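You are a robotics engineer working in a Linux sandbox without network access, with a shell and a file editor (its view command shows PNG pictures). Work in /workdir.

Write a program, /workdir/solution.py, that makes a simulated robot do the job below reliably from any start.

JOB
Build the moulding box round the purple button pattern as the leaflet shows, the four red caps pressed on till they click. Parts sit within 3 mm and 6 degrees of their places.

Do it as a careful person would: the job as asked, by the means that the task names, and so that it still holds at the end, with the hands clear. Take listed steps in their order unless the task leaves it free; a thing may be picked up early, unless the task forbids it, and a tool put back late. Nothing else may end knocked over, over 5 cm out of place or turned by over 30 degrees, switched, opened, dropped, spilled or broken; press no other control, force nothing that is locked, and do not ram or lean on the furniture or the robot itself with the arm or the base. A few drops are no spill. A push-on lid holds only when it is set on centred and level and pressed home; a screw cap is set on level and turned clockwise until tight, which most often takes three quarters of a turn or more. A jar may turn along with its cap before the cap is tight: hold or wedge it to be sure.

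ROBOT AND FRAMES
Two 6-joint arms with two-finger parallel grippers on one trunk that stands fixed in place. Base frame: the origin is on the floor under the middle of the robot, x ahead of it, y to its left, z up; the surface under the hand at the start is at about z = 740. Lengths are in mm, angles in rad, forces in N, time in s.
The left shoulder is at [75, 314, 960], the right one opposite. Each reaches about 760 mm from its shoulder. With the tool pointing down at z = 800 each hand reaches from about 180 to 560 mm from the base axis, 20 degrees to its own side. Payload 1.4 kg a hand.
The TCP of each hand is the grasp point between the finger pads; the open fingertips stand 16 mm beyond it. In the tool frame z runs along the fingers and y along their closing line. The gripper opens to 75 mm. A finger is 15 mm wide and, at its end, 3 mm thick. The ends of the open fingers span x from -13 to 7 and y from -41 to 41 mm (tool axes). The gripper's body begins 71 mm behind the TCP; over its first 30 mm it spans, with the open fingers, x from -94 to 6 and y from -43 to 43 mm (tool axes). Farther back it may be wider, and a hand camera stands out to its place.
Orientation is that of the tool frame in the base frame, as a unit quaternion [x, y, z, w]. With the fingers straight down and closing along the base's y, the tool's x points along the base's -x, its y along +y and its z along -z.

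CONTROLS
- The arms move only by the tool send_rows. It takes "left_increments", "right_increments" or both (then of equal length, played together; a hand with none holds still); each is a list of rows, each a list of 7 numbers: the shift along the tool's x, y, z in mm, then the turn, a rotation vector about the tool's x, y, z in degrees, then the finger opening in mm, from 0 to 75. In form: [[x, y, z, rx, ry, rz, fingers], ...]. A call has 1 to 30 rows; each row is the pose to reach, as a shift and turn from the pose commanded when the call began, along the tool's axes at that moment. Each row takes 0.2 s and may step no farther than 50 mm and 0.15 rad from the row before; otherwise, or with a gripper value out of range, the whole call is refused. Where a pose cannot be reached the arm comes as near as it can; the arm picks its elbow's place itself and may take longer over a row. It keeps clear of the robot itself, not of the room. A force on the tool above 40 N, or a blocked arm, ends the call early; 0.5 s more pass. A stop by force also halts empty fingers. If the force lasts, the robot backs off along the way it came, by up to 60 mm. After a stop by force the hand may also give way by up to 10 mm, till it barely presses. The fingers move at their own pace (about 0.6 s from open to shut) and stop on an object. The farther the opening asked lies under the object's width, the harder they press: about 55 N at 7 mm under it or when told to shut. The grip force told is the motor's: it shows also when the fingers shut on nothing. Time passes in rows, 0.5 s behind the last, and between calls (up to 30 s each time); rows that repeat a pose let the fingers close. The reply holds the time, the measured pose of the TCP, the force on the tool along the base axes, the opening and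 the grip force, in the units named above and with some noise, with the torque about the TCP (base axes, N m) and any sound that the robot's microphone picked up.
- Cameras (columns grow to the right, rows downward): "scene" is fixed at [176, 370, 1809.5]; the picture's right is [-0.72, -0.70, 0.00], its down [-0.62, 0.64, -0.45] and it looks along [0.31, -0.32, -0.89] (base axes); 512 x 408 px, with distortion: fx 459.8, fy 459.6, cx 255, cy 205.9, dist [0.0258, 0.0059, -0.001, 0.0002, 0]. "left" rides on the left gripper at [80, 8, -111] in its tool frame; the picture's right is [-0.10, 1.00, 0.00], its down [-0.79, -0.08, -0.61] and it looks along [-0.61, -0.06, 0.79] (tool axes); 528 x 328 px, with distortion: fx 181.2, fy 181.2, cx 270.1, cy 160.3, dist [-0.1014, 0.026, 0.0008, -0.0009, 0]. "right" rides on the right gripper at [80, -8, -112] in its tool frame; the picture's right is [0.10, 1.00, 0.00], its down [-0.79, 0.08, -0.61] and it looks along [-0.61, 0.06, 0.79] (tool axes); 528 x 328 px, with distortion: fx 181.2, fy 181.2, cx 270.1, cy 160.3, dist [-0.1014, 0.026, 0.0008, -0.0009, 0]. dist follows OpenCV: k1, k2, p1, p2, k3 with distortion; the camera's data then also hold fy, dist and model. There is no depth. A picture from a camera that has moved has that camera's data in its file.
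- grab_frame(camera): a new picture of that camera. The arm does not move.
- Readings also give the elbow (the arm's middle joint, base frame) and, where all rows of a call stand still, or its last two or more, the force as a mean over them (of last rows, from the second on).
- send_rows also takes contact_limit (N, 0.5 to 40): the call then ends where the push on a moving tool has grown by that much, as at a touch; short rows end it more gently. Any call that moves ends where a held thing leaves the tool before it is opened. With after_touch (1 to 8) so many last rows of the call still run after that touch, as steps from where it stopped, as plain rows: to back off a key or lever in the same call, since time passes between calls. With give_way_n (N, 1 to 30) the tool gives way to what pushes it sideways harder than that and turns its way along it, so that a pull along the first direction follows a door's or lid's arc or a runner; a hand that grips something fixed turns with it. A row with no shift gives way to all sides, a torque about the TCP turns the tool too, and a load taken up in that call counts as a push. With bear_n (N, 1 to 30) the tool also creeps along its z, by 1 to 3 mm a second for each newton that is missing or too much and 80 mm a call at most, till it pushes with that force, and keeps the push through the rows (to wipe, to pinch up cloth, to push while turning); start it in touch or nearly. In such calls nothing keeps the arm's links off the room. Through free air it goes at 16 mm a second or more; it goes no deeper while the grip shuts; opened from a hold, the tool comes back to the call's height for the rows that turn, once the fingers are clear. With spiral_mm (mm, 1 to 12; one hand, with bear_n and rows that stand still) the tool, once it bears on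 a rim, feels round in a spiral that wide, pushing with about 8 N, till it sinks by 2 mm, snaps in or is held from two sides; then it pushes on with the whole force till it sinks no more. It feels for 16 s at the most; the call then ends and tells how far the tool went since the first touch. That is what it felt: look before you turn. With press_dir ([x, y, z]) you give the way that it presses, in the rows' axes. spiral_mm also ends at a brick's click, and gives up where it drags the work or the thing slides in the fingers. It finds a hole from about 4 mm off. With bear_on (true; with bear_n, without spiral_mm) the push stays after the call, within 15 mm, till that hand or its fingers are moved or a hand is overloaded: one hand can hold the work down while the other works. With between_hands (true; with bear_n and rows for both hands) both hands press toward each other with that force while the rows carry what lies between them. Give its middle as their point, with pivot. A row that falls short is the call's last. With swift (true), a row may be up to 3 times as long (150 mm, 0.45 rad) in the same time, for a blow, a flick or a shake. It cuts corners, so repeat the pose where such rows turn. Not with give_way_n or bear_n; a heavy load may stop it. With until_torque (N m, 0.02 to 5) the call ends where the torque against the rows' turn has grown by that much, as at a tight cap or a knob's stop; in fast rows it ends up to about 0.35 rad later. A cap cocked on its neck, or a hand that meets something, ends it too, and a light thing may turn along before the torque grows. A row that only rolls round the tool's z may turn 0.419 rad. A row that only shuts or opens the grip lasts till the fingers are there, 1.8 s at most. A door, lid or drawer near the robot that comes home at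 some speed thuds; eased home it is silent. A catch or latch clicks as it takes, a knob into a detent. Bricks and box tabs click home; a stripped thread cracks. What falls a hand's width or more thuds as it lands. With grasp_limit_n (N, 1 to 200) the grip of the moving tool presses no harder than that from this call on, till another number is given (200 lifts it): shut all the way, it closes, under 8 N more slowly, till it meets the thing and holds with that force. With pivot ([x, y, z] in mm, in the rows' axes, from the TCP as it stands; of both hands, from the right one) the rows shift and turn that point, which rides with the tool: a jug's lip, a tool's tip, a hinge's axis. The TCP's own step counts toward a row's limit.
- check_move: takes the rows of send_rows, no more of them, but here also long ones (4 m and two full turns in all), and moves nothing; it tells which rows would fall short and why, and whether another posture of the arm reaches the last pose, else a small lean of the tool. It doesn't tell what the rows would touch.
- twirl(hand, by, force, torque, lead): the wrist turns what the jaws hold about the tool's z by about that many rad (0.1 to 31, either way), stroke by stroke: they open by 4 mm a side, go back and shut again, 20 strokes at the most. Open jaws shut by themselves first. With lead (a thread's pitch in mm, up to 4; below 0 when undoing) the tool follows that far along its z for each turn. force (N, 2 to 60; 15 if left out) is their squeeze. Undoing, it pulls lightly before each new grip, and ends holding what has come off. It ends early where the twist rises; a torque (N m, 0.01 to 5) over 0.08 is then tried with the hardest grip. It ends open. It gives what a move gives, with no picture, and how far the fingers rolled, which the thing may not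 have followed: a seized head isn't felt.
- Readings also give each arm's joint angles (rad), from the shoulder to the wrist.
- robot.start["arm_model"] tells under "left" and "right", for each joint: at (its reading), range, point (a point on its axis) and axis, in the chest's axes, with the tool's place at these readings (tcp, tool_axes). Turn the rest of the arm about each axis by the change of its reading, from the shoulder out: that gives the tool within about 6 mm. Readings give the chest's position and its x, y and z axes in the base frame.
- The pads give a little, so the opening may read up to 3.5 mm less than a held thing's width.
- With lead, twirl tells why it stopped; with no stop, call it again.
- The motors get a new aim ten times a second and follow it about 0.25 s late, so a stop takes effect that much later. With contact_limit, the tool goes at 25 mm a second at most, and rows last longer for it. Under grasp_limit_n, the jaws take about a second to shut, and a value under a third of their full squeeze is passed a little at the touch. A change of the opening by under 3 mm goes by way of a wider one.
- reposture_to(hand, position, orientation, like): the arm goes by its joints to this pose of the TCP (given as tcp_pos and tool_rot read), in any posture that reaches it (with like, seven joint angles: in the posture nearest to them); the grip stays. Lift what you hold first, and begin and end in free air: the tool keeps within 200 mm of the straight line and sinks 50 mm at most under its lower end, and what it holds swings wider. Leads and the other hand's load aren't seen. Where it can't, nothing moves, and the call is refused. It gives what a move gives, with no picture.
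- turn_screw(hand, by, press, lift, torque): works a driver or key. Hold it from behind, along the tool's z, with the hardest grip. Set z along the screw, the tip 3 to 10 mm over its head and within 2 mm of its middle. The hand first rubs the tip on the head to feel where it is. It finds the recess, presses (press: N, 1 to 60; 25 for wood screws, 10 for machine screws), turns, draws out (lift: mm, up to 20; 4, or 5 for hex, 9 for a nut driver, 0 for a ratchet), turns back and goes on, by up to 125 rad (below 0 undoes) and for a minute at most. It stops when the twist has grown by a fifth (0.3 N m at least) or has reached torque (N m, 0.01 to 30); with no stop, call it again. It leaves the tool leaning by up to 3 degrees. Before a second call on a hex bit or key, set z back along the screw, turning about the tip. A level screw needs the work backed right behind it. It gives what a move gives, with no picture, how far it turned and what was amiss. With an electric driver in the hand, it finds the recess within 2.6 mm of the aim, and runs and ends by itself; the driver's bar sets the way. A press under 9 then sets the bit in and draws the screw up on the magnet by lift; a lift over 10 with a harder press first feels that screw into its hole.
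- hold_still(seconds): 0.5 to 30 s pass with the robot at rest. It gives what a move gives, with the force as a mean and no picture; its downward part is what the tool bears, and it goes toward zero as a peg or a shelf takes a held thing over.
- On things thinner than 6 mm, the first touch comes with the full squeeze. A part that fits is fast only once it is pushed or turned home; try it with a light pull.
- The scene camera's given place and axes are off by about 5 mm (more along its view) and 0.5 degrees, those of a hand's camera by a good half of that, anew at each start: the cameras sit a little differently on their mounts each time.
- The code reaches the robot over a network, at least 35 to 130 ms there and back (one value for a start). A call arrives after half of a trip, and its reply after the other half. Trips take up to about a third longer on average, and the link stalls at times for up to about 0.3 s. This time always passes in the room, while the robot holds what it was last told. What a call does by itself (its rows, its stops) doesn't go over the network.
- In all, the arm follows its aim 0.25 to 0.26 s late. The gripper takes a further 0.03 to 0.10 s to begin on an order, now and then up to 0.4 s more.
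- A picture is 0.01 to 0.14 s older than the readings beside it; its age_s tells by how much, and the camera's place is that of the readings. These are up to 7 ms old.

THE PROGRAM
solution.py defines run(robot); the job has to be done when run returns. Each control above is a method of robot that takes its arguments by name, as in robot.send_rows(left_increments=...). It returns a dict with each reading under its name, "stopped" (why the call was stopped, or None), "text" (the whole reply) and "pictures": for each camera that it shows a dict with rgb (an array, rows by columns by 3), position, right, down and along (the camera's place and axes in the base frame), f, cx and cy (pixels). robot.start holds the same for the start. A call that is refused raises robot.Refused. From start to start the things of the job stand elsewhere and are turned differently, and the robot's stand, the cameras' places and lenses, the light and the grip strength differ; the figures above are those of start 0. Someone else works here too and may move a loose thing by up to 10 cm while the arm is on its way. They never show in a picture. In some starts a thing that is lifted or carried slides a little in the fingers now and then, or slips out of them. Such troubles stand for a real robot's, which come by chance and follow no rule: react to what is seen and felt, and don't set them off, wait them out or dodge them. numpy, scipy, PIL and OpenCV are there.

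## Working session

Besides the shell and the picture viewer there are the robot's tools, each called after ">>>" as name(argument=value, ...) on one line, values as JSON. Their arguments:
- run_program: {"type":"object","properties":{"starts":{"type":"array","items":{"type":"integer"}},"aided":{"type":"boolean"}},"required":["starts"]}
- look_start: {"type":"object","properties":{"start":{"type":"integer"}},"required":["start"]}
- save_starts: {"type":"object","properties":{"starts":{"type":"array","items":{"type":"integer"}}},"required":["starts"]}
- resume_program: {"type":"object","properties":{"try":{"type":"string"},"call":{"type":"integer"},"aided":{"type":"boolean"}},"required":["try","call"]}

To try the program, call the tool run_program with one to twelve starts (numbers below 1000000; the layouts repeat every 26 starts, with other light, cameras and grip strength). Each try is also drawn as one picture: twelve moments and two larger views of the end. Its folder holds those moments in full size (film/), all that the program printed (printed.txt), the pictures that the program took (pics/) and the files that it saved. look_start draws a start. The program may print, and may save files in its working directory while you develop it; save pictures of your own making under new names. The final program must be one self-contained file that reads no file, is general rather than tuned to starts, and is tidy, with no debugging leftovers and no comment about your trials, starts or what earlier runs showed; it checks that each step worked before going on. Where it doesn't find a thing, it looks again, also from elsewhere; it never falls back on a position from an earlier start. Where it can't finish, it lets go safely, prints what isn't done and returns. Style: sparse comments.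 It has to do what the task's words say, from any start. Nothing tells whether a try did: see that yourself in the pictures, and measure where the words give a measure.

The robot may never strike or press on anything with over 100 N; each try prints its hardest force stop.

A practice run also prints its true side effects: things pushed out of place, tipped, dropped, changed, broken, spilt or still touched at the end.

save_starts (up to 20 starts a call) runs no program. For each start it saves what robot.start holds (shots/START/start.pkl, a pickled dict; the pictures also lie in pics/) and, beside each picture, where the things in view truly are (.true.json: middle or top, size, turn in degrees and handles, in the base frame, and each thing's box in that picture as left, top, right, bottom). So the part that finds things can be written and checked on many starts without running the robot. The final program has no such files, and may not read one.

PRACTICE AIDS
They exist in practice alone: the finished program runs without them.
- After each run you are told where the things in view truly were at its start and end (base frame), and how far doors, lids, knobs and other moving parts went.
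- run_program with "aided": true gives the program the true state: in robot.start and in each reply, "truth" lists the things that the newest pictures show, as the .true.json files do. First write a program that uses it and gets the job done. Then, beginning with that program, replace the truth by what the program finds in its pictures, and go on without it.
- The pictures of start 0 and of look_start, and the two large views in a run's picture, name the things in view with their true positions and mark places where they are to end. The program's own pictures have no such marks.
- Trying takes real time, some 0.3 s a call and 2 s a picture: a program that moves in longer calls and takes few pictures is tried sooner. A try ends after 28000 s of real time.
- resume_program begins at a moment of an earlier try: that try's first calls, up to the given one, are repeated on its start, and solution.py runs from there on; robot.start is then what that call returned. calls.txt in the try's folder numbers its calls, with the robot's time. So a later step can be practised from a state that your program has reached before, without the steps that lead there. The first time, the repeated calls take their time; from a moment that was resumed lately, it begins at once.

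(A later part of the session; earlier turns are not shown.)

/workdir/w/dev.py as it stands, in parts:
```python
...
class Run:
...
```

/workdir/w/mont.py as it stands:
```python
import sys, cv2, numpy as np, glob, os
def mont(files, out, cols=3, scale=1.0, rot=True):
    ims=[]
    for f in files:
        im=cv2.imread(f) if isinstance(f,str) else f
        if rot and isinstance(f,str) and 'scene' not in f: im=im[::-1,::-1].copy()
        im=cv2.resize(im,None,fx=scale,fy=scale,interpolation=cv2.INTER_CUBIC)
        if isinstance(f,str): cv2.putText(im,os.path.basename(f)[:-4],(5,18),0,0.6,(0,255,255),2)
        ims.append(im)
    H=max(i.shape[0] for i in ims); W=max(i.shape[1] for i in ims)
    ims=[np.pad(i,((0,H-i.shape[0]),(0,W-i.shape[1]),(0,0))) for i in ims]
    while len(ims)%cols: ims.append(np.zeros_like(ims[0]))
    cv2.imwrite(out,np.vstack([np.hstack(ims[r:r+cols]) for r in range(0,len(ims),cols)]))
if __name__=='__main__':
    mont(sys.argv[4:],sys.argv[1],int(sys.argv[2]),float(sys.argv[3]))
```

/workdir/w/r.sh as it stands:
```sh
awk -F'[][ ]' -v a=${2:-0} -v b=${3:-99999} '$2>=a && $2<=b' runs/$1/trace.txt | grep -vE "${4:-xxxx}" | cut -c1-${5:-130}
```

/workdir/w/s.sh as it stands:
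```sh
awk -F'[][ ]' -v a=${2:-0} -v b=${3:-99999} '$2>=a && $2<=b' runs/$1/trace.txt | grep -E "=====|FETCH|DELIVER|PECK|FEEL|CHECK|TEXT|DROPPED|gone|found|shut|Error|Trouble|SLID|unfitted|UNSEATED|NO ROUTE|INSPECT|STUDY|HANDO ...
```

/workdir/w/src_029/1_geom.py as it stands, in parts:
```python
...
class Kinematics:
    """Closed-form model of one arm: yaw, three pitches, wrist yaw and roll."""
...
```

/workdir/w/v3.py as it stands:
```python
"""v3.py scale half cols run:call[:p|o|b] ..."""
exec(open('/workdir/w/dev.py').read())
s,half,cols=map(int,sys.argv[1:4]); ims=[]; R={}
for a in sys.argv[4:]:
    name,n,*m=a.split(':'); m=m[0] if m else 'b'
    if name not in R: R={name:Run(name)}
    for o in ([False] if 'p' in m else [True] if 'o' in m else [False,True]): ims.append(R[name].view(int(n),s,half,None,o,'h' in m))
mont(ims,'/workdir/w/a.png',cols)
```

View /workdir/w/a.png

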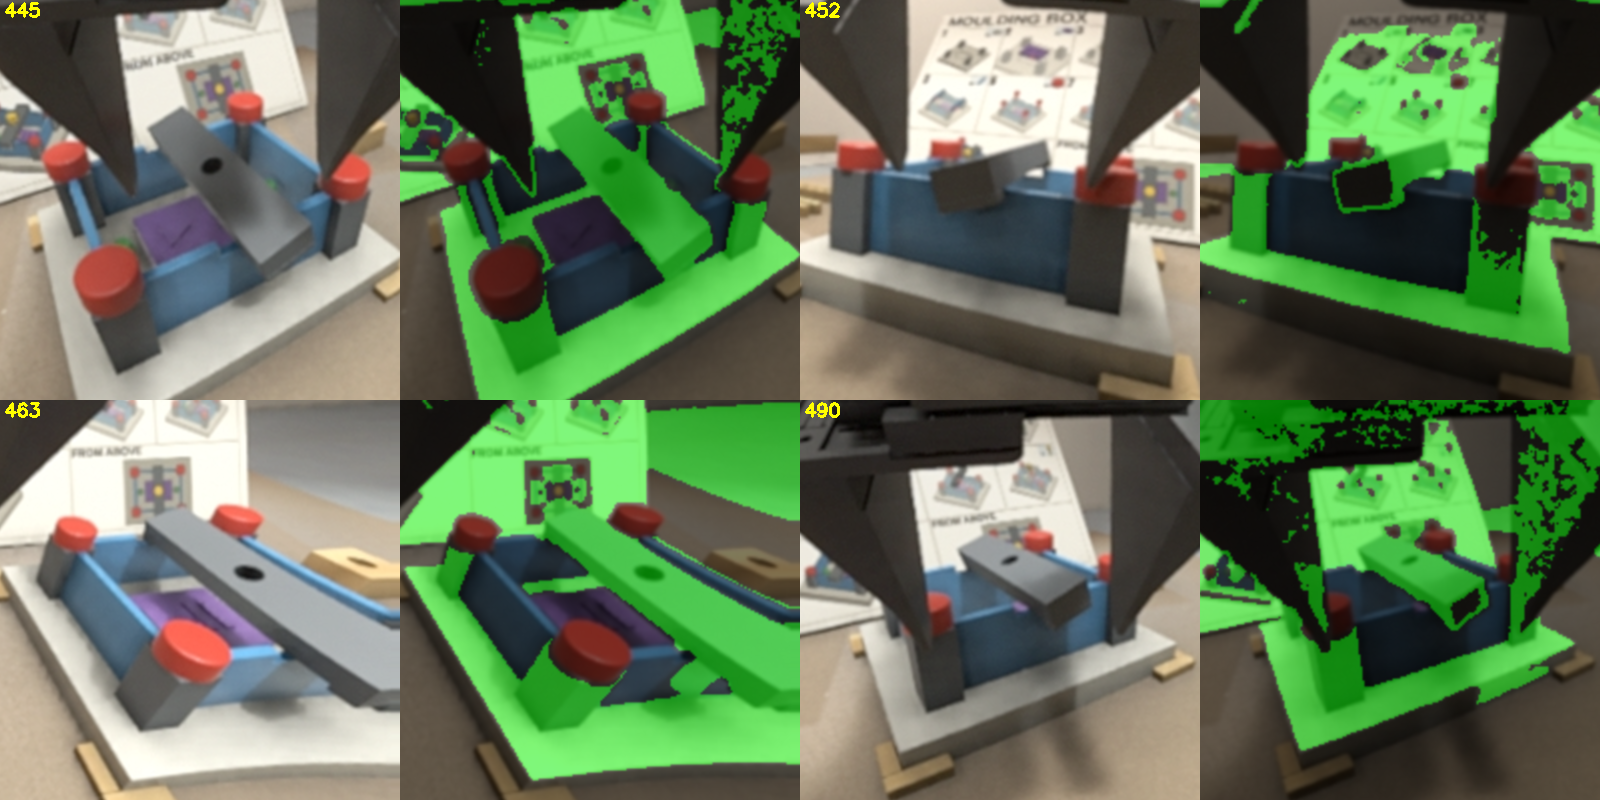

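```bash
cd /workdir; for s in 112 124; do n=$(grep DROPPED runs/029_start$s/trace.txt | sed 's/\[\([0-9]*\).*/\1/'); echo == $s; sh w/s.sh 029_start$s $((n-14)) $((n+22)) | cut -c1-140; done; echo == 105;  sh w/r.sh 029_start105 80 135 "kick|settle|gauge|wide" 130; echo == 115; sh w/s.sh 029_start115 160 235 | cut -c1-140
```

```text
== 112
[35 54s] found pattern [-151.55   60.69    8.01] 180.00
[35 54s] found cone [ -44.08 -360.91   10.01] 0.00
[35 54s] found cap [-123.99 -163.73    7.01] 0.00
[35 54s] found cap [-112.4  -229.59    7.01] 0.00
[35 54s] found cap [ -37.93 -231.82    7.01] 0.00
[35 54s] found cap [  85.02 -146.07    7.01] 0.00
[35 54s] found bridge [  47.17 -337.62    9.5 ] 2.86
[35 54s] found pin [ -81.67 -282.44   52.01] 0.00
[35 54s] found cone [-158.7   150.57   10.01] 0.00
[35 54s] ===== pattern
[35 54s] FETCH pattern left 4.39 [-151.85   57.26    8.05] lean 0.11 opening 72 rise 20.40
[45 74s] shut 1.00 53.00 54
[47 76s] TEXT stopped in row 6 (left hand): the held thing left the tool; the commanded pose is now the measured one
[48 77s] DROPPED pattern [-151.91   57.4    47.6 ]
[52 86s] found pattern [-150.27   56.99    8.01] 0.00
[52 86s] STUDY pattern [-150.95   57.06    7.93]
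[58 96s] FETCH pattern left 4.20 [-150.91   57.3     7.99] lean 0.22 opening 72 rise 20.56
[62 106s] FETCH pattern left 4.16 [-150.96   57.27    7.99] lean 0.18 opening 72 rise 20.53
== 124
[458 631s] CHECK cap 0.97 1.00 69 [ 1.03 -0.59  4.46] [-0.54  0.87 -0.59  3.8   2.33  0.29] [2.09 1.98 1.97]
[458 631s] ===== bridge
[458 631s] FETCH bridge right 1.37 [ 118.45 -311.17   12.13] lean 29.71 opening 48 rise 29.12
[466 643s] shut 1.03 29.50 30
[469 645s] DELIVER True [ 0.   0.  56.1] tilt 0.00 lean 29.49 depth 6.80
[470 648s] TEXT stopped in row 12 (right hand): the held thing left the tool; the commanded pose is now the measured one
[471 649s] DROPPED bridge [ 125.05 -306.79  170.14]
[475 656s] found bridge [ 129.88 -333.13   12.01] 0.00
[475 656s] STUDY bridge [ 125.2  -330.17   11.94]
[481 666s] FETCH bridge right 1.56 [ 124.52 -329.94   12.31] lean 35.62 opening 48 rise 29.34
[490 680s] shut 1.14 29.60 30
[493 681s] DELIVER True [ 0.   0.  56.1] tilt 0.00 lean 35.03 depth 6.80
== 105
[80 132s] look left q 0.97 602 [-0.38 -0.23 -0.51  0.02  0.05 -0.04] sd [0.14 0.29 0.23 0.03 0.05 0.04]
[80 132s] DELIVER True [ 0.   0.  20.9] tilt 12.00 lean 32.23 depth 4.57
[84 142s] look left q 0.93 861 [ 5.55 -2.63  0.47 -0.12  0.   -0.06] sd [0.16 0.11 0.09 0.07 0.05 0.04]
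[86 144s] look left q 0.93 991 [ 1.24 -0.18 -0.2   0.    0.16  0.08] sd [0.12 0.07 0.07 0.05 0.04 0.04]
[86 144s] ALIGN [-1.29 -2.16  7.1  -0.32  1.03 -0.05]
[95 156s]   unfitted 0.29 976
[95 156s] look left q 0.94 1317 [ 3.6  -2.35  0.83 -0.1  -0.16 -0.13] sd [0.08 0.05 0.05 0.04 0.02 0.02]
[95 156s] ALIGN [ 5.29 -1.99  7.48 -0.08 -0.35 -0.11]
[100 163s]   unfitted 0.25 951
[100 163s] look left q 0.95 1374 [-2.81  0.71 10.52 -0.47 -2.33  0.06] sd [0.08 0.06 0.05 0.04 0.02 0.02]
[100 163s] ALIGN [-1.35  0.77 11.31  1.84 -0.81  0.33]
[109 177s]   unfitted 0.02 1069
[109 177s] look left q 0.96 1210 [ -4.23   1.57 -18.61   1.1    3.97  -0.05] sd [0.08 0.05 0.05 0.04 0.03 0.02]
[109 177s] ALIGN [ 0.4   0.12 -4.55  0.01  0.48 -0.02]
[110 179s] PECK 0 0 0 read [ 4.42 -1.57 12.86]
[113 182s] look left q 0.93 1019 [ 4.99 -1.86  7.58 -0.66 -1.5  -0.05] sd [0.13 0.07 0.07 0.06 0.04 0.04]
[113 182s] FEEL [ 0.21  0.48 -4.92  0.23 -1.11  0.24] read [ 7.49 -2.44  4.49]
[117 186s]   unfitted 0.25 810
[117 186s] look left q 0.96 1067 [ 2.67 -2.43  5.22 -0.27 -0.93 -0.14] sd [0.11 0.07 0.07 0.04 0.03 0.03]
[117 186s] relief 5.21
[117 186s] CHECK pattern 0.99 1.00 86 [ 0.82 -0.27  0.15] [-0.67  0.47 -0.27  0.15 -0.01 -0.01] [2.11 1.99 1.4 ]
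[117 186s] ===== cone
[117 186s] FETCH cone left 5.86 [-128.03 -131.78    9.99] lean 35.98 opening 34 rise 25.35
[120 197s] look left q 0.88 730 [-4.05 -0.18  0.14  0.02  0.3  -0.04] sd [0.1  0.12 0.11 0.05 0.04 0.04]
[120 197s] locate cone 2 1.00 [-0.34  0.09  0.12  0.01 -0.02 -0.  ] [-128.37 -131.68   10.11] 0.03
[123 200s] look left q 0.95 764 [ 0.19 -0.18  0.07  0.01  0.03 -0.03] sd [0.07 0.1  0.08 0.04 0.03 0.03]
[123 200s] locate cone 2 1.00 [-0.06  0.06 -0.03 -0.01 -0.    0.  ] [-128.43 -131.62   10.07] 0.03
[126 203s] shut 0.91 14.30 16
[127 203s] look left q 0.95 771 [ 0.06 -0.35  0.35 -0.06  0.01 -0.06] sd [0.08 0.12 0.1  0.05 0.03 0.04]
[129 205s] look left q 0.89 729 [-0.66 -0.9  -0.24 -0.06  0.01 -0.15] sd [0.1  0.11 0.11 0.04 0.04 0.03]
[129 205s] DELIVER True [ 0. 54. 20.] tilt 0.00 lean 36.00 depth 6.80
[132 211s] look left q 0.86 859 [-0.93  1.48 -0.47  0.01  0.06 -0.02] sd [0.09 0.09 0.1  0.04 0.04 0.03]
[134 212s] look left q 0.81 827 [-0.21 -0.23  0.01 -0.03 -0.02  0.  ] sd [0.08 0.08 0.08 0.04 0.04 0.03]
[134 212s] ALIGN [ 2.35  0.5   2.48 -0.07 -0.7   0.04]
== 115
[174 283s] shut 1.17 5.40 6.00
[177 285s] DELIVER True [52.  0. 20.] tilt 0.00 lean 36.52 depth 48.00
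[188 299s] PECK 0 0 0 read [-0.02  0.04 -5.92]
[190 300s] FEEL [-0.45  0.81 -6.96  0.08  0.75 -0.11] read [ 1.47  0.34 -4.11]
[193 305s] FEEL [-0.54 -0.07  0.15 -0.14  0.74  0.17] read [-1.05 -0.99 -0.52]
[197 309s] CHECK notched wall 0.94 0.91 198 [1.7  0.01 4.2 ] [-1.7   0.09  0.01 -0.44  4.17  0.25] [1.97 1.86 1.87]
[200 314s] CHECK notched wall 0.82 0.78 379 [1.45 2.88 3.99] [-1.33  0.58  2.88 -0.05  3.99  0.03] [1.72 1.62 1.6 ]
[200 314s] UNSEATED
[200 314s] FETCH notched wall left 9.94 [50.67  0.58 45.88] lean 36.24 opening 24.00 rise 35.15
[219 339s] shut 1.80 4.80 6.00
[222 341s] DELIVER False [ 30. 245.   0.] tilt 0.00 lean 36.85 depth 11.80
```

```bash
cd /workdir; for s in 119 129; do n=$(grep '===== bridge' runs/029_start$s/trace.txt | sed 's/\[\([0-9]*\).*/\1/'); m=$(grep '===== pin' runs/029_start$s/trace.txt | sed 's/\[\([0-9]*\).*/\1/'); echo == $s; sh w/s.sh 029_start$s $n $m | cut -c1-130; done
```

```text
== 119
[435 610s] CHECK cap 1.00 0.99 76 [0.15 0.03 0.39] [-0.08  0.13  0.03  0.13  0.37  0.12] [2.11 1.99 1.99]
[435 610s] ===== bridge
[435 610s] FETCH bridge left 0.35 [-169.58 -112.63   12.13] lean 11.95 opening 48 rise 27.89
[449 637s] shut 0.89 29.10 30
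[452 639s] DELIVER True [ 0.  -0.  56.1] tilt 0.00 lean 11.64 depth 6.80
[466 659s] PECK 0 0 0 read [-0.1   0.24 -1.18]
[469 662s] FEEL [ 3.3  -0.37 -1.29  0.76 -0.31 -0.16] read [ 3.31 -0.26 -1.83]
[477 670s] PECK 0 0.80 0 read [-0.15 -0.41 -0.75]
[480 673s] FEEL [-1.39 -1.34 -1.05  0.1   1.    0.04] read [-0.55 -1.15 -0.85]
[491 683s] PECK 0 -0.80 0 read [ 0.03  0.68 -0.77]
[494 686s] FEEL [ 0.77  1.21 -0.58  0.78 -0.24 -0.22] read [ 0.97  0.56 -0.14]
[501 694s] PECK 0 0 0.90 read [ 0.33 -0.42 -0.61]
[504 697s] FEEL [ 0.7   0.05 -0.29  0.53  0.02  0.53] read [ 1.31 -0.25 -0.16]
[513 705s] PECK 0 0 -0.90 read [-0.57  0.28 -1.28]
[516 708s] FEEL [-0.64  0.32 -1.49  0.71  0.99 -0.97] read [-0.18  0.32 -0.98]
[522 714s] PECK 1.70 0 0 read [-1.03  0.29 -6.41]
[524 715s] FEEL [-0.79  0.22 -6.12  0.49  0.51  0.1 ] read [-0.84  0.12 -5.87]
[528 719s] CHECK bridge 0.90 0.99 287 [ 0.78 -0.19  0.19] [-0.75  0.2  -0.19 -0.11 -0.08  0.13] [2.01 1.89 1.88]
[528 719s] ===== pin
[528 719s] FETCH pin right 0.65 [  55.13 -320.92   51.95] lean 23.90 opening 44 rise 27.59
== 129
[481 654s] CHECK cap 1.00 1.00 74 [0.28 0.27 3.6 ] [-0.25 -0.14  0.27 -3.48  0.94  0.11] [2.12 2.   2.  ]
[481 654s] ===== bridge
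[481 654s] FETCH bridge right 9.50 [ 137.35 -323.56   10.04] lean 39.19 opening 75 rise 32.63
[490 668s] shut 0.75 28.80 30
[493 671s] DELIVER True [ 0.   0.  56.1] tilt 0.00 lean 42.22 depth 6.80
[512 695s] PECK 0 0 0 read [-1.66 -1.14 -5.24]
[515 698s] FEEL [ 1.57  0.81 -6.2   0.26  0.51 -0.1 ] read [ 1.64  0.53 -5.6 ]
[519 702s] CHECK bridge 0.45 0.52 275 [0. 0. 0.] [ 1.89  0.13 -5.41 -0.7   0.87  0.15] [1.09 0.97 0.92]
[522 707s] CHECK bridge 0.31 0.30 559 [0. 0. 0.] [ 3.27  0.97 -5.66 -0.07 -0.2   0.75] [0.73 0.63 0.65]
[522 707s] UNSEATED
[522 707s] STUDY bridge [ 0.   0.  68.1]
[528 715s] FETCH bridge right 8.38 [15.13  0.64 55.72] lean 33.05 opening 48 rise 53.10
[540 731s] shut 1.11 29.60 30
[543 734s] DELIVER False [ -80. -280.    0.] tilt 0.00 lean 12.07 depth 0
[555 751s] FETCH bridge right 1.56 [ -79.15 -279.28   11.94] lean 35.85 opening 48 rise 29.05
[564 761s] shut 0.47 29.20 30
[567 763s] DELIVER True [ 0.   0.  56.1] tilt 0.00 lean 35.34 depth 6.80
[585 785s] PECK 0 0 0 read [-1.08 -0.71 -5.64]
[587 786s] FEEL [-0.76 -0.49 -6.05 -0.17  0.78  0.01] read [-0.23 -0.03 -4.62]
[591 790s] CHECK bridge 0.98 1.00 324 [ 0.34 -0.45  0.53] [ 0.01 -0.34 -0.45 -0.5  -0.16  0.02] [2.1  1.98 1.98]
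[591 790s] ===== pin
[591 790s] FETCH pin right 1.27 [-174.66 -282.65   51.83] lean 29.98 opening 44 rise 27.84
```

```bash
cd /workdir; python3 w/v3.py 2 100 4 029_start115:193:o 029_start115:197:b 029_start115:200:o 029_start129:493:o 029_start129:515:b 029_start129:519:o 029_start105:86:o 029_start105:95:o 029_start105:100:o 029_start105:109:o; sh w/r.sh 029_start129 490 522 "kick|settle|look" 130; sh w/r.sh 029_start105 86 109 "look" 130
```

```text
[490 668s] shut 0.75 28.80 30
[491 668s] gauge 0.24 0.28 335 [-0.   -0.24  1.79 -0.29  0.1  -1.22]
[491 668s]   wide 0.22 0.28 302 [ 0.41 -1.44 12.23 -7.91 -8.05 -1.71]
[493 671s] gauge 0.19 0.28 365 [ 0.14 -0.37  1.79 -0.09  0.22 -1.33]
[493 671s]   wide 0.32 0.38 356 [ 1.94 -2.35  8.78 -8.88 -7.24 -1.66]
[493 671s] DELIVER True [ 0.   0.  56.1] tilt 0.00 lean 42.22 depth 6.80
[497 680s] gauge 0.19 0.29 331 [ 0.18 -0.08  0.95 -0.23 -0.87 -1.13]
[497 680s]   wide 0.58 0.61 306 [ 0.58  0.09  5.17 -0.99  3.51 -1.17]
[499 681s] gauge 0.22 0.27 360 [-0.06 -0.08  1.42 -0.4  -0.54 -1.16]
[499 681s]   wide 0.42 0.50 351 [-7.16  0.11 12.53 -1.27  8.9  -0.8 ]
[499 681s] ALIGN [ 2.37  1.96  4.8   0.26 -1.04 -0.11]
[508 690s] gauge 0.22 0.25 355 [ 0.03 -0.08  0.63 -0.5  -1.22 -1.07]
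[508 690s]   wide 0.33 0.53 332 [-7.85 -0.01 11.97 -1.56  8.35 -0.34]
[508 690s] ALIGN [-0.15 -0.53  2.75 -0.24 -0.62 -0.05]
[511 693s] gauge 0.21 0.28 356 [ 0.02 -0.12  0.8  -0.47 -1.17 -1.08]
[511 693s]   wide 0.43 0.48 340 [-3.04  0.28  3.39 -3.05 10.24 -1.37]
[511 693s] ALIGN [ 0.21  0.21  3.04 -0.14 -0.64  0.04]
[512 695s] PECK 0 0 0 read [-1.66 -1.14 -5.24]
[515 698s] gauge 0.24 0.35 360 [ 0.16 -0.15  1.85 -0.05 -0.22 -1.08]
[515 698s]   wide 0.55 0.56 217 [-3.55  0.09 12.49 -1.19  9.73 -1.55]
[515 698s] FEEL [ 1.57  0.81 -6.2   0.26  0.51 -0.1 ] read [ 1.64  0.53 -5.6 ]
[519 702s] CHECK bridge 0.45 0.52 275 [0. 0. 0.] [ 1.89  0.13 -5.41 -0.7   0.87  0.15] [1.09 0.97 0.92]
[522 707s] CHECK bridge 0.31 0.30 559 [0. 0. 0.] [ 3.27  0.97 -5.66 -0.07 -0.2   0.75] [0.73 0.63 0.65]
[522 707s] UNSEATED
[522 707s] STUDY bridge [ 0.   0.  68.1]
[86 144s] gauge 0.89 0.95 103 [-0.1  -0.28  0.2   0.35 -0.09 -0.03]
[86 144s] ALIGN [-1.29 -2.16  7.1  -0.32  1.03 -0.05]
[86 144s] settle [-1.29 -2.16  7.1  -0.32  1.02 -0.05]
[87 145s] kick [  0.     0.   -21.41  13.19 -12.36   4.54] [ -1.57  33.39 -54.08  33.71 -11.94   3.35]
[87 145s] settle [ 0.05 -0.03 11.01  0.23  0.46  0.09]
[88 147s] settle [ 3.37 -0.97  4.55  0.01 -0.35  0.04]
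[89 148s] kick [  0.     0.   -11.42  -8.97   0.21   0.78] [-0.23  9.85 -2.95 -0.92 -0.65 -1.7 ]
[89 148s] settle [ 2.81 -0.71  8.54  0.05 -0.21  0.11]
[90 150s] settle [ 0.05  0.06 -5.12  0.21  0.2   0.01]
[91 151s] kick [ 0.    0.   16.19 -8.74  0.39  0.15] [ -0.14 -23.74  38.   -26.28  -3.59  -0.85]
[91 151s] settle [-0.83  0.94 -8.1   0.44  0.48  0.12]
[92 153s] settle [-5.24  2.39 10.5   0.76  1.55  0.18]
[93 155s] settle [-1.01  0.76 -5.68  0.36  0.55  0.16]
[94 156s] kick [ 0.    0.   16.23 -3.65  2.51  2.3 ] [-0.28 16.99  9.    5.97  0.05  4.26]
[94 156s] settle [ 1.46  0.08  6.54  0.26 -0.01 -0.  ]
[95 156s]   unfitted 0.29 976
[95 156s] gauge 0.90 0.95 99 [-0.11 -0.41  0.35  0.59  0.1  -0.02]
[95 156s] ALIGN [ 5.29 -1.99  7.48 -0.08 -0.35 -0.11]
[95 156s] settle [ 5.29 -1.99  7.48 -0.08 -0.35 -0.11]
[96 158s] kick [  0.     0.   -18.83 -14.15  -2.2   -1.07] [ -0.04 -24.44  -7.38 -25.06   0.41  -0.19]
[96 158s] settle [ -0.95  -0.19 -10.24   0.27   0.93  -0.1 ]
[97 160s] settle [ 3.92 -1.44 15.89  0.04 -0.04 -0.08]
[98 162s] settle [ -3.88   0.95 -18.42   0.48   1.45  -0.07]
[99 163s] settle [ 0.19 -0.32 -1.83  0.24  0.77 -0.01]
[100 163s]   unfitted 0.25 951
[100 163s] gauge 0.92 0.94 90 [-0.1  -0.1   0.44 -1.2   0.31 -0.28]
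[100 163s] ALIGN [-1.35  0.77 11.31  1.84 -0.81  0.33]
[100 163s] settle [-1.35  0.77 11.31  1.83 -0.81  0.32]
[101 166s] settle [ 7.16 -4.91 -1.26  0.18 -2.47 -0.11]
[102 167s] settle [ 1.4  -1.24 -5.17 -0.17 -0.8  -0.02]
[103 168s] kick [  0.     0.    18.93 -18.47  -3.66   1.23] [-1.8  19.05  6.13  3.15 -1.72  0.23]
[103 168s] settle [ 2.71 -1.47  7.49 -0.23 -1.08 -0.01]
[104 170s] kick [  0.     0.   -20.58  -1.53  -2.86   0.94] [ -1.79   0.87   7.9  -13.2   -1.71  -0.11]
[104 170s] settle [ 0.91 -0.73  9.54 -0.09 -0.67  0.01]
[105 171s] settle [ -3.22   0.48 -14.73   0.15   0.11  -0.03]
[106 173s] settle [ 0.57 -0.57 18.33 -0.06 -0.55  0.02]
[107 175s] settle [ -1.01  -0.17 -11.45   0.    -0.34  -0.  ]
[108 177s] settle [ 2.26 -1.13 19.17 -0.21 -1.03  0.03]
[109 177s]   unfitted 0.02 1069
[109 177s] gauge 1.00 0.99 106 [-0.08 -0.34  0.5  -0.96  0.64 -0.29]
[109 177s] ALIGN [ 0.4   0.12 -4.55  0.01  0.48 -0.02]
```

View /workdir/w/a.png

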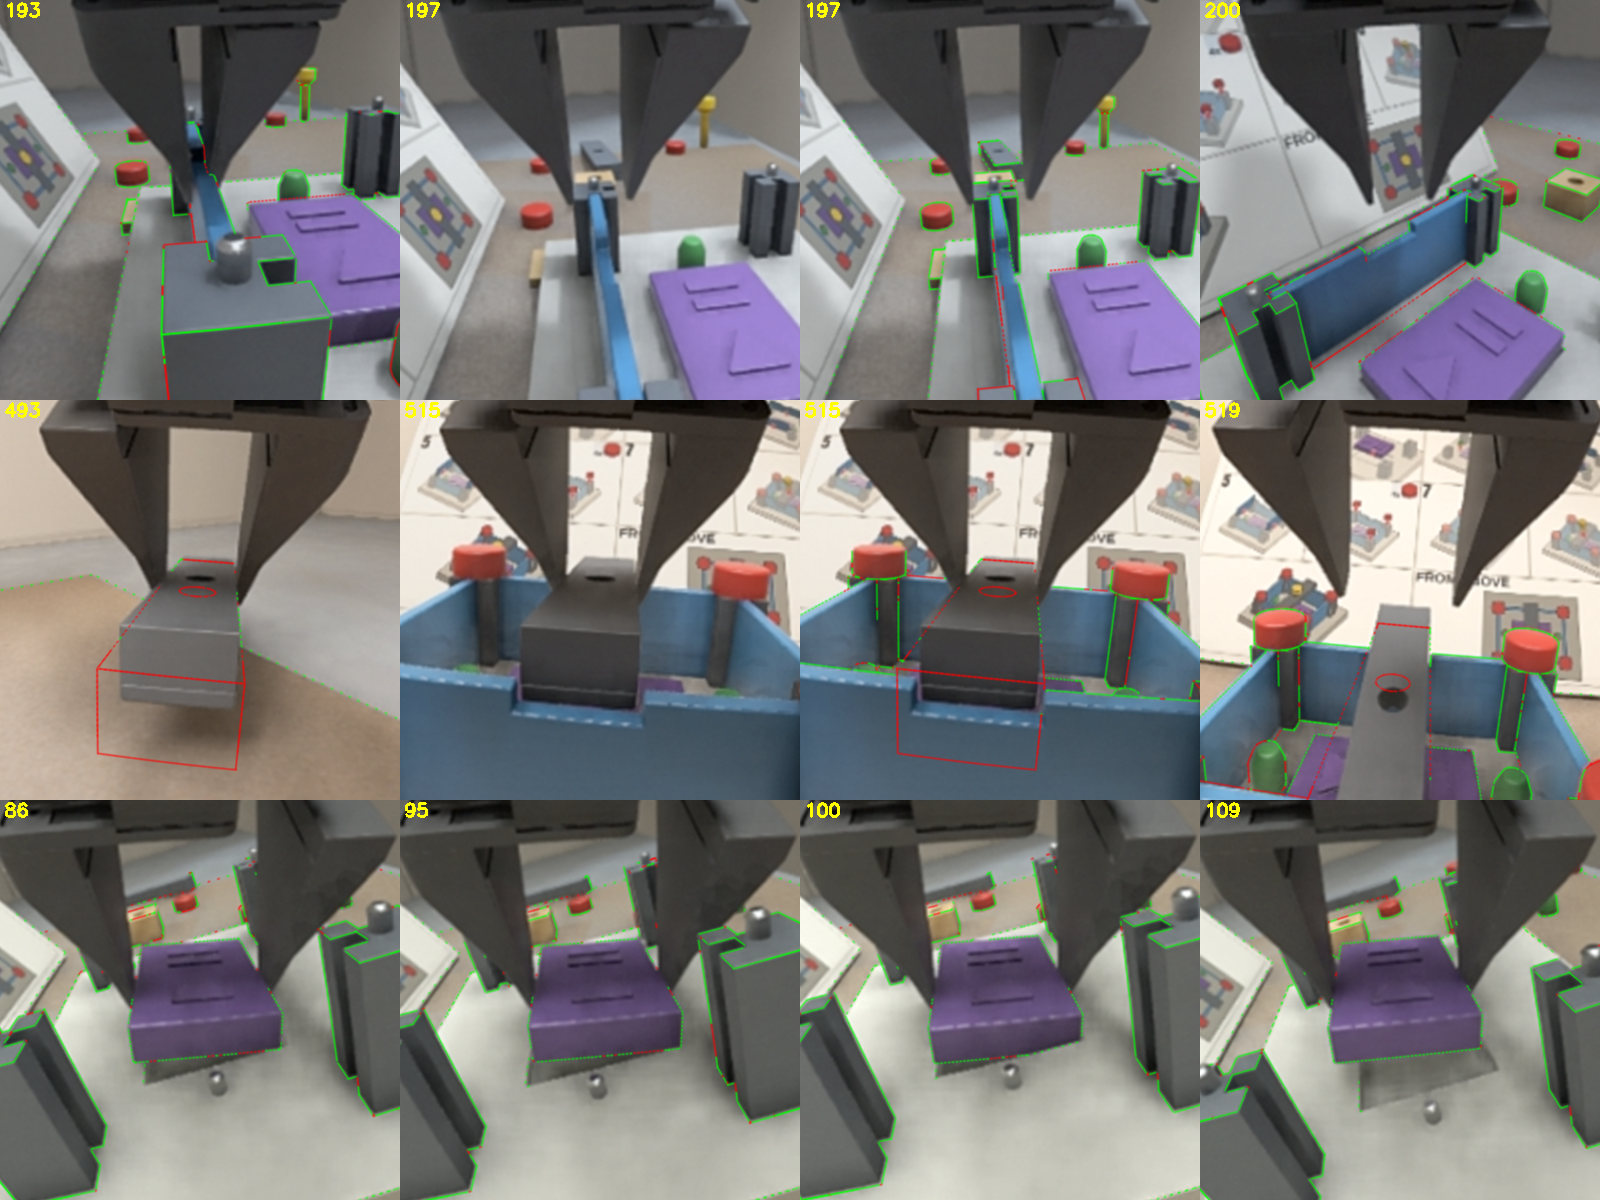

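```bash
cd /workdir; sh w/s.sh 029_start105 35 84 | grep -v found | cut -c1-130; sh w/s.sh 029_start122 | grep -E "=====|FETCH|DELIVER" | cut -c1-110 | sed 's/opening.*//' ; cat > w/e17.py <<'E'
exec(open('/workdir/w/dev.py').read())
import re
rows=[]
for d in sorted(glob.glob('/workdir/runs/%s*'%sys.argv[1])):
    R=Run(os.path.basename(d)); L=open(d+'/trace.txt').read().split('\n'); cur=None
    for l in L:
        m=re.match(r'\[(\d+) ',l)
        if not m: continue
        n=int(m.group(1))
        if 'FETCH' in l or 'DELIVER' in l: cur=n; what=l.split()[2][0]
        if cur and ('shut' in l or 'PECK' in l):
            k=max(i for i in R.kept if i<=n and R.kept[i]['side']); rows.append((R.kept[k]['q'][2],n-cur,what,d[-3:],n)); cur=None
rows.sort(); print('crook',Kinematics(R.log[0][2]['arm_model']['left'],R.log[0][2]['chest position']).crook)
for w in 'FD':
    for lo,hi in zip((0,.6,.7,.8,.9,1,1.2,1.5),(.6,.7,.8,.9,1,1.2,1.5,3)):
        c=[r[1] for r in rows if lo<=r[0]<hi and r[2]==w]
        if c: print(w,lo,hi,len(c),'mean %.1f'%np.mean(c),sorted(c)[-6:])
print([(round(r[0],2),)+r[1:] for r in rows if r[1]>24])
E
python3 w/e17.py 029
```

```text
[35 54s] ===== pattern
[35 54s] FETCH pattern left 13.47 [-175.94  139.37    8.04] lean 47.94 opening 72 rise 22.54
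[42 71s] shut inf 71.90 54
[45 74s] STUDY pattern [-175.76  139.28    8.18]
[51 90s] FETCH pattern left 17.13 [-175.87  139.02    8.01] lean 48.15 opening 72 rise 22.56
[59 99s] shut inf 72.00 54
[62 103s] STUDY pattern [-175.76  139.07    8.11]
[68 117s] FETCH pattern left 19.44 [-175.89  139.14    8.05] lean 30.07 opening 72 rise 22.38
[77 130s] shut 0.65 53.00 54
[80 132s] DELIVER True [ 0.   0.  20.9] tilt 12.00 lean 32.23 depth 4.57
[35 57s] ===== pattern
[36 57s] FETCH pattern right 16.69 [-162.77  225.17    8.05] lean 35.83 
[49 87s] DELIVER False [ -50. -220.    0.] tilt 0.00 lean 35.99 depth 0
[61 107s] FETCH pattern right 10.85 [ -50.15 -219.68    7.95] lean 5.97 
[72 124s] DELIVER True [ 0.   0.  20.9] tilt 12.00 lean 13.61 depth 4.62
[82 145s] DELIVER False [ -50. -220.    0.] tilt 0.00 lean 6.25 depth 0
[95 168s] FETCH pattern right 11.22 [ -52.89 -220.13    6.53] lean 42.36 
[99 183s] FETCH pattern right 9.84 [ -51.9  -223.85    8.  ] lean 23.99 
[111 199s] DELIVER True [ 0.   0.  20.9] tilt 12.00 lean 26.53 depth 4.59
[137 234s] ===== cone
[137 234s] FETCH cone right 5.84 [-110.85    7.08    9.95] lean 47.98 
[149 256s] DELIVER True [-0. 54. 20.] tilt 0.00 lean 47.85 depth 6.80
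[166 278s] ===== cone
[166 278s] FETCH cone left 10.76 [-103.03  314.87   10.03] lean 0.02 
[181 306s] DELIVER False [-170.   80.    0.] tilt 0.00 lean 0.18 depth 0
[194 323s] FETCH cone right 4.19 [-170.55   79.76   10.01] lean 35.99 
[213 357s] DELIVER True [  0. -54.  20.] tilt 0.00 lean 35.50 depth 6.80
[230 388s] ===== notched wall
[230 388s] FETCH notched wall left 19.99 [ 29.84 244.93  23.09] lean 41.31 
[249 421s] DELIVER False [ 30. 170.   0.] tilt 0.00 lean 40.96 depth 11.80
[267 439s] FETCH notched wall right 8.90 [ 30.42 169.63  23.24] lean 53.90 
[288 475s] DELIVER True [52. -0. 36.] tilt 0.00 lean 52.79 depth 32.00
[310 500s] ===== notched wall
[310 500s] FETCH notched wall left 5.79 [ 89.24 244.96  22.46] lean 48.95 
[327 528s] DELIVER True [-52.   0.  36.] tilt 0.00 lean 48.79 depth 32.00
[378 587s] ===== short wall
[378 587s] FETCH short wall right 7.86 [-89.92 245.03  23.75] lean 48.70 
[401 627s] DELIVER True [  0. -68.  36.] tilt 0.00 lean 49.65 depth 32.00
[421 652s] ===== short wall
[421 652s] FETCH short wall left 6.68 [-29.89 245.02  23.67] lean 48.57 
[440 682s] DELIVER True [ 0. 68. 36.] tilt 0.00 lean 48.83 depth 32.00
[463 712s] ===== cap
[463 712s] FETCH cap right 5.05 [ -63.98 -307.76    6.98] lean 47.96 
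[479 741s] DELIVER True [52.   68.   69.21] tilt 5.00 lean 53.06 depth 6.80
[502 771s] ===== cap
[502 771s] FETCH cap right 3.05 [ -77.9  -142.02    6.92] lean 41.96 
[514 791s] DELIVER True [ 52. -68.  68.] tilt 0.00 lean 41.90 depth 6.80
[536 819s] ===== cap
[536 819s] FETCH cap right 2.94 [  86.52 -248.11    7.  ] lean 41.99 
[550 836s] DELIVER True [-52.  68.  68.] tilt 0.00 lean 42.16 depth 6.80
[567 858s] ===== cap
[567 858s] FETCH cap right 1.48 [-205.56 -175.07    3.91] lean 11.10 
[578 873s] DELIVER True [-52. -68.  68.] tilt 0.00 lean 20.29 depth 6.80
[598 897s] ===== bridge
[604 911s] FETCH bridge right 7.72 [  88.92 -391.16    8.28] lean 46.35 
[624 948s] FETCH bridge right 9.03 [  88.89 -391.08    8.31] lean 43.85 
[638 969s] DELIVER True [ 0.   0.  56.1] tilt 0.00 lean 47.83 depth 6.80
[673 1012s] ===== pin
[673 1012s] FETCH pin right 1.55 [-122.81 -239.72   51.97] lean 35.93 
[686 1027s] DELIVER True [ 0.   0.  31.3] tilt 0.00 lean 35.59 depth 45.00
crook 0.240020270876756
F 0.6 0.7 3 mean 17.3 [14, 18, 20]
F 0.7 0.8 2 mean 12.0 [9, 15]
F 0.8 0.9 9 mean 12.0 [11, 11, 12, 13, 14, 19]
F 0.9 1 13 mean 11.8 [12, 14, 14, 15, 15, 16]
F 1 1.2 23 mean 10.4 [12, 12, 13, 13, 14, 15]
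F 1.2 1.5 34 mean 11.6 [15, 15, 16, 16, 16, 16]
F 1.5 3 59 mean 10.4 [14, 15, 15, 15, 15, 18]
D 0 0.6 1 mean 30.0 [30]
D 0.7 0.8 2 mean 14.5 [8, 21]
D 0.8 0.9 20 mean 13.9 [15, 16, 17, 19, 20, 22]
D 0.9 1 22 mean 16.7 [22, 23, 24, 25, 27, 27]
D 1 1.2 63 mean 13.3 [22, 22, 22, 24, 24, 26]
D 1.2 1.5 19 mean 13.1 [15, 16, 16, 18, 19, 24]
D 1.5 3 5 mean 13.2 [10, 11, 12, 14, 19]
[(np.float64(0.36), 30, 'D', '105', 110), (np.float64(0.95), 27, 'D', '118', 247), (np.float64(0.99), 25, 'D', '129', 74), (np.float64(1.0), 27, 'D', '125', 107), (np.float64(1.04), 26, 'D', '118', 84)]
```

```bash
cd /workdir; sh w/r.sh 029_start105 36 59 "kick|identify" 150; echo; sh w/r.sh 029_start122 72 99 "kick|identify|look" 130;
```

```text
[39 68s] look left q 0.93 596 [ 0.96 -0.54 -0.08  0.02 -0.14  0.12] sd [0.22 0.37 0.25 0.03 0.06 0.05]
[39 68s] locate pattern 2 0.73 [ 0.17 -0.1   0.13 -0.06  0.07 -0.01] [-175.76  139.28    8.18] 0.12
[39 68s] relief 1.06
[39 68s] settle [ 1.84 -3.25  1.58 -0.01 -0.44 -0.23]
[40 70s] settle [-1.02 -0.97 -0.58  0.71  0.38 -0.1 ]
[41 71s] settle [ 0.64 -0.99 -0.14  0.15 -0.39  0.08]
[42 71s] look left q 0.96 526 [ 0.11 -0.21 -0.01 -0.03 -0.05 -0.  ] sd [0.23 0.37 0.18 0.02 0.04 0.06]
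[42 71s] locate pattern 2 0.49 [ 0.22 -0.04 -0.01 -0.07 -0.07 -0.03] [-175.55  139.24    8.16] 0.10
[42 71s] locate pattern 0 0.50 [0. 0. 0. 0. 0. 0.] [-175.76  139.28    8.18] 0.12
[42 71s] locate pattern 0 0.50 [0. 0. 0. 0. 0. 0.] [-175.76  139.28    8.18] 0.12
[42 71s] locate pattern 0 0.50 [ 0.64 -0.02 -0.17  0.02 -0.12  0.03] [-175.13  139.26    8.01] 0.00
[42 71s]   colour 0.68 0.26
[42 71s] shut inf 71.90 54
[45 74s] STUDY pattern [-175.76  139.28    8.18]
[48 82s] look left q 0.94 547 [-0.21  0.08  0.22 -0.01  0.04  0.02] sd [0.19 0.25 0.26 0.03 0.07 0.03]
[51 90s] look left q 0.95 588 [ 0.15 -0.04  0.29  0.07 -0.04  0.02] sd [0.26 0.41 0.29 0.03 0.06 0.06]
[51 90s] FETCH pattern left 17.13 [-175.87  139.02    8.01] lean 48.15 opening 72 rise 22.56
[54 94s] look left q 0.97 558 [-0.01 -0.05 -0.15 -0.01 -0.04  0.02] sd [0.2  0.34 0.22 0.03 0.05 0.05]
[54 94s] locate pattern 2 0.71 [ 0.1   0.04  0.09 -0.09  0.12  0.01] [-175.76  139.07    8.11] 0.14
[54 94s] relief 1.90
[54 94s] settle [ 3.32 -1.3   3.73  0.08 -0.76  0.06]
[55 96s] settle [-0.13 -0.34  1.06  0.37  0.24  0.05]
[56 97s] settle [ 1.75 -1.03  0.43 -0.06 -0.59 -0.08]
[57 98s] settle [-0.74 -0.23 -1.5   0.13  0.1  -0.04]
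[58 99s] settle [ 0.04 -0.39 -0.75  0.08 -0.12 -0.04]
[59 99s] look left q 0.94 535 [ 0.34 -0.2   0.04 -0.05 -0.12 -0.02] sd [0.23 0.34 0.18 0.02 0.04 0.05]
[59 99s] locate pattern 2 0.51 [0.02 0.06 0.02 0.06 0.04 0.03] [-175.74  139.13    8.13] 0.07
[59 99s] locate pattern 0 0.51 [ 0.68 -0.11  0.02  0.12  0.2  -0.23] [-175.06  138.95    8.13] 0.18
[59 99s] locate pattern 0 0.51 [ 0.67 -0.1   0.02  0.12  0.2  -0.23] [-175.07  138.95    8.13] 0.18
[59 99s] locate pattern 0 0.51 [ 0.67 -0.11  0.03  0.12  0.21 -0.24] [-175.06  138.95    8.13] 0.18
[59 99s]   colour 0.68 0.26
[59 99s] shut inf 72.00 54

[72 124s] gauge 0.67 0.98 126 [-0.06  0.3  -0.71  0.61  0.18  0.55]
[72 124s] DELIVER True [ 0.   0.  20.9] tilt 12.00 lean 13.61 depth 4.62
[76 138s] gauge 1.00 0.99 90 [ 0.18 -0.33 -0.12 -0.1  -0.29  0.56]
[78 139s] gauge 0.97 1.00 86 [-0.02 -0.11  0.37 -0.15 -0.    0.55]
[78 139s] ALIGN [-0.51  1.31  7.67 -0.   -0.54  0.32]
[78 139s] settle [-0.51  1.31  7.67 -0.   -0.54  0.31]
[79 141s] settle [-1.1   0.47 -6.17  0.09 -0.82  0.04]
[80 142s] settle [ 4.03  1.55  5.33  0.13 -1.56  0.02]
[81 144s] settle [-2.01 -0.7  -6.37 -0.25 -0.56  0.  ]
[82 145s] settle [ 3.27  0.91  5.29 -0.05 -1.36 -0.01]
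[82 145s] DELIVER False [ -50. -220.    0.] tilt 0.00 lean 6.25 depth 0
[87 161s] gauge 0.71 0.97 127 [-0.12  0.26 -0.65  0.64  0.4   0.51]
[88 161s] gauge 0.67 0.98 127 [-0.13  0.3  -0.66  0.6   0.43  0.5 ]
[88 161s] ALIGN [ 3.06  0.16  3.04 -0.88 -1.4  -0.32]
[88 161s] settle [ 3.06  0.16  3.04 -0.87 -1.4  -0.31]
[89 162s] settle [ 0.27 -0.05  3.17 -0.99 -0.69  0.05]
[90 162s] gauge 0.66 0.99 128 [-0.16  0.37 -0.67  0.63  0.35  0.52]
[90 162s] ALIGN [-0.07 -0.09  2.85 -1.05 -0.62  0.11]
[95 168s] locate pattern 0 0.96 [-1.18  1.08 -1.43 -6.44 -0.5   1.01] [ -52.89 -220.13    6.53] 6.46
[95 168s] relief 5.68
[95 168s] FETCH pattern right 11.22 [ -52.89 -220.13    6.53] lean 42.36 opening 61 rise 29.29
[99 183s] locate pattern 1 0.64 [-0.1   0.31 -0.8   0.71 -0.35 -0.13] [ -53.04 -219.92    5.74] 5.79
[99 183s] locate pattern 0 1.00 [ 0.91 -2.83  1.42  6.43  0.56 -0.91] [ -51.9  -223.85    8.  ] 0.06
[99 183s] relief 6.31
[99 183s] FETCH pattern right 9.84 [ -51.9  -223.85    8.  ] lean 23.99 opening 72 rise 22.13
```

```bash
cd /workdir; python3 w/v3.py 2 100 4 029_start105:42:b 029_start122:72:b 029_start122:78:o 029_start122:95:b 029_start122:99:o; cat > w/t.py <<'E'
exec(open('/workdir/w/dev.py').read())
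for name,a,b,side in (('029_start122',76,82,'right'),('029_start105',84,100,'left')):
    R=Run(name)
    for n in range(a,b+1):
        nm,kw,r=R.log[n]
        if nm!='grab_frame': print(n,nm[:6],np.array(r[side+'_joint angles'])[[0,1,3,4,5,6]],r[side+'_contact_force'],kw.get('give_way_n'),len(kw.get(side+'_increments',[])))
E
python3 w/t.py
```

```text
77 send_r [0.34 1.24 0.62 0.99 1.53 1.91] [-8.4, -4.2, 0.4] 30 2
79 send_r [0.34 1.23 0.57 1.03 1.52 1.9 ] [1.5, 1.1, 1.1] 30 6
80 send_r [0.34 1.24 0.61 1.02 1.52 1.9 ] [-4.3, -1.4, -2.8] 30 3
81 send_r [0.34 1.23 0.58 1.01 1.52 1.9 ] [-8.8, -2.7, -1.2] 30 3
82 send_r [0.34 1.24 0.61 1.01 1.52 1.9 ] [0.4, -0.9, -0.7] 30 3
85 send_r [ 0.28  1.35  0.41  1.05  1.09 -1.28] [9.2, -1.6, 2.0] 30 5
87 send_r [ 0.28  1.39  0.36  1.09  1.08 -1.28] [5.0, -0.8, -1.8] 30 3
88 send_r [ 0.28  1.38  0.34  1.12  1.08 -1.27] [-5.7, 1.7, -0.2] 30 6
89 send_r [ 0.28  1.39  0.34  1.11  1.08 -1.28] [3.0, -1.2, -1.9] 30 3
90 send_r [ 0.28  1.4   0.29  1.13  1.08 -1.27] [1.4, 0.4, 0.4] 30 6
91 send_r [ 0.28  1.37  0.33  1.1   1.07 -1.27] [-6.8, 1.9, 0.8] 30 3
92 send_r [ 0.28  1.4   0.34  1.07  1.08 -1.28] [9.0, -2.1, -3.7] 30 6
93 send_r [ 0.28  1.38  0.32  1.11  1.08 -1.28] [-4.3, 1.4, 0.9] 30 6
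94 send_r [ 0.28  1.4   0.33  1.11  1.08 -1.27] [2.4, -1.3, -2.0] 30 3
96 send_r [ 0.28  1.37  0.32  1.09  1.08 -1.27] [-7.6, 1.9, 1.2] 30 3
97 send_r [ 0.28  1.41  0.34  1.1   1.08 -1.27] [7.9, -1.7, -3.1] 30 6
98 send_r [ 0.28  1.38  0.29  1.1   1.08 -1.27] [-5.4, 1.6, 2.7] 30 6
99 send_r [ 0.28  1.38  0.33  1.09  1.08 -1.27] [5.7, -2.6, -0.8] 30 6
```

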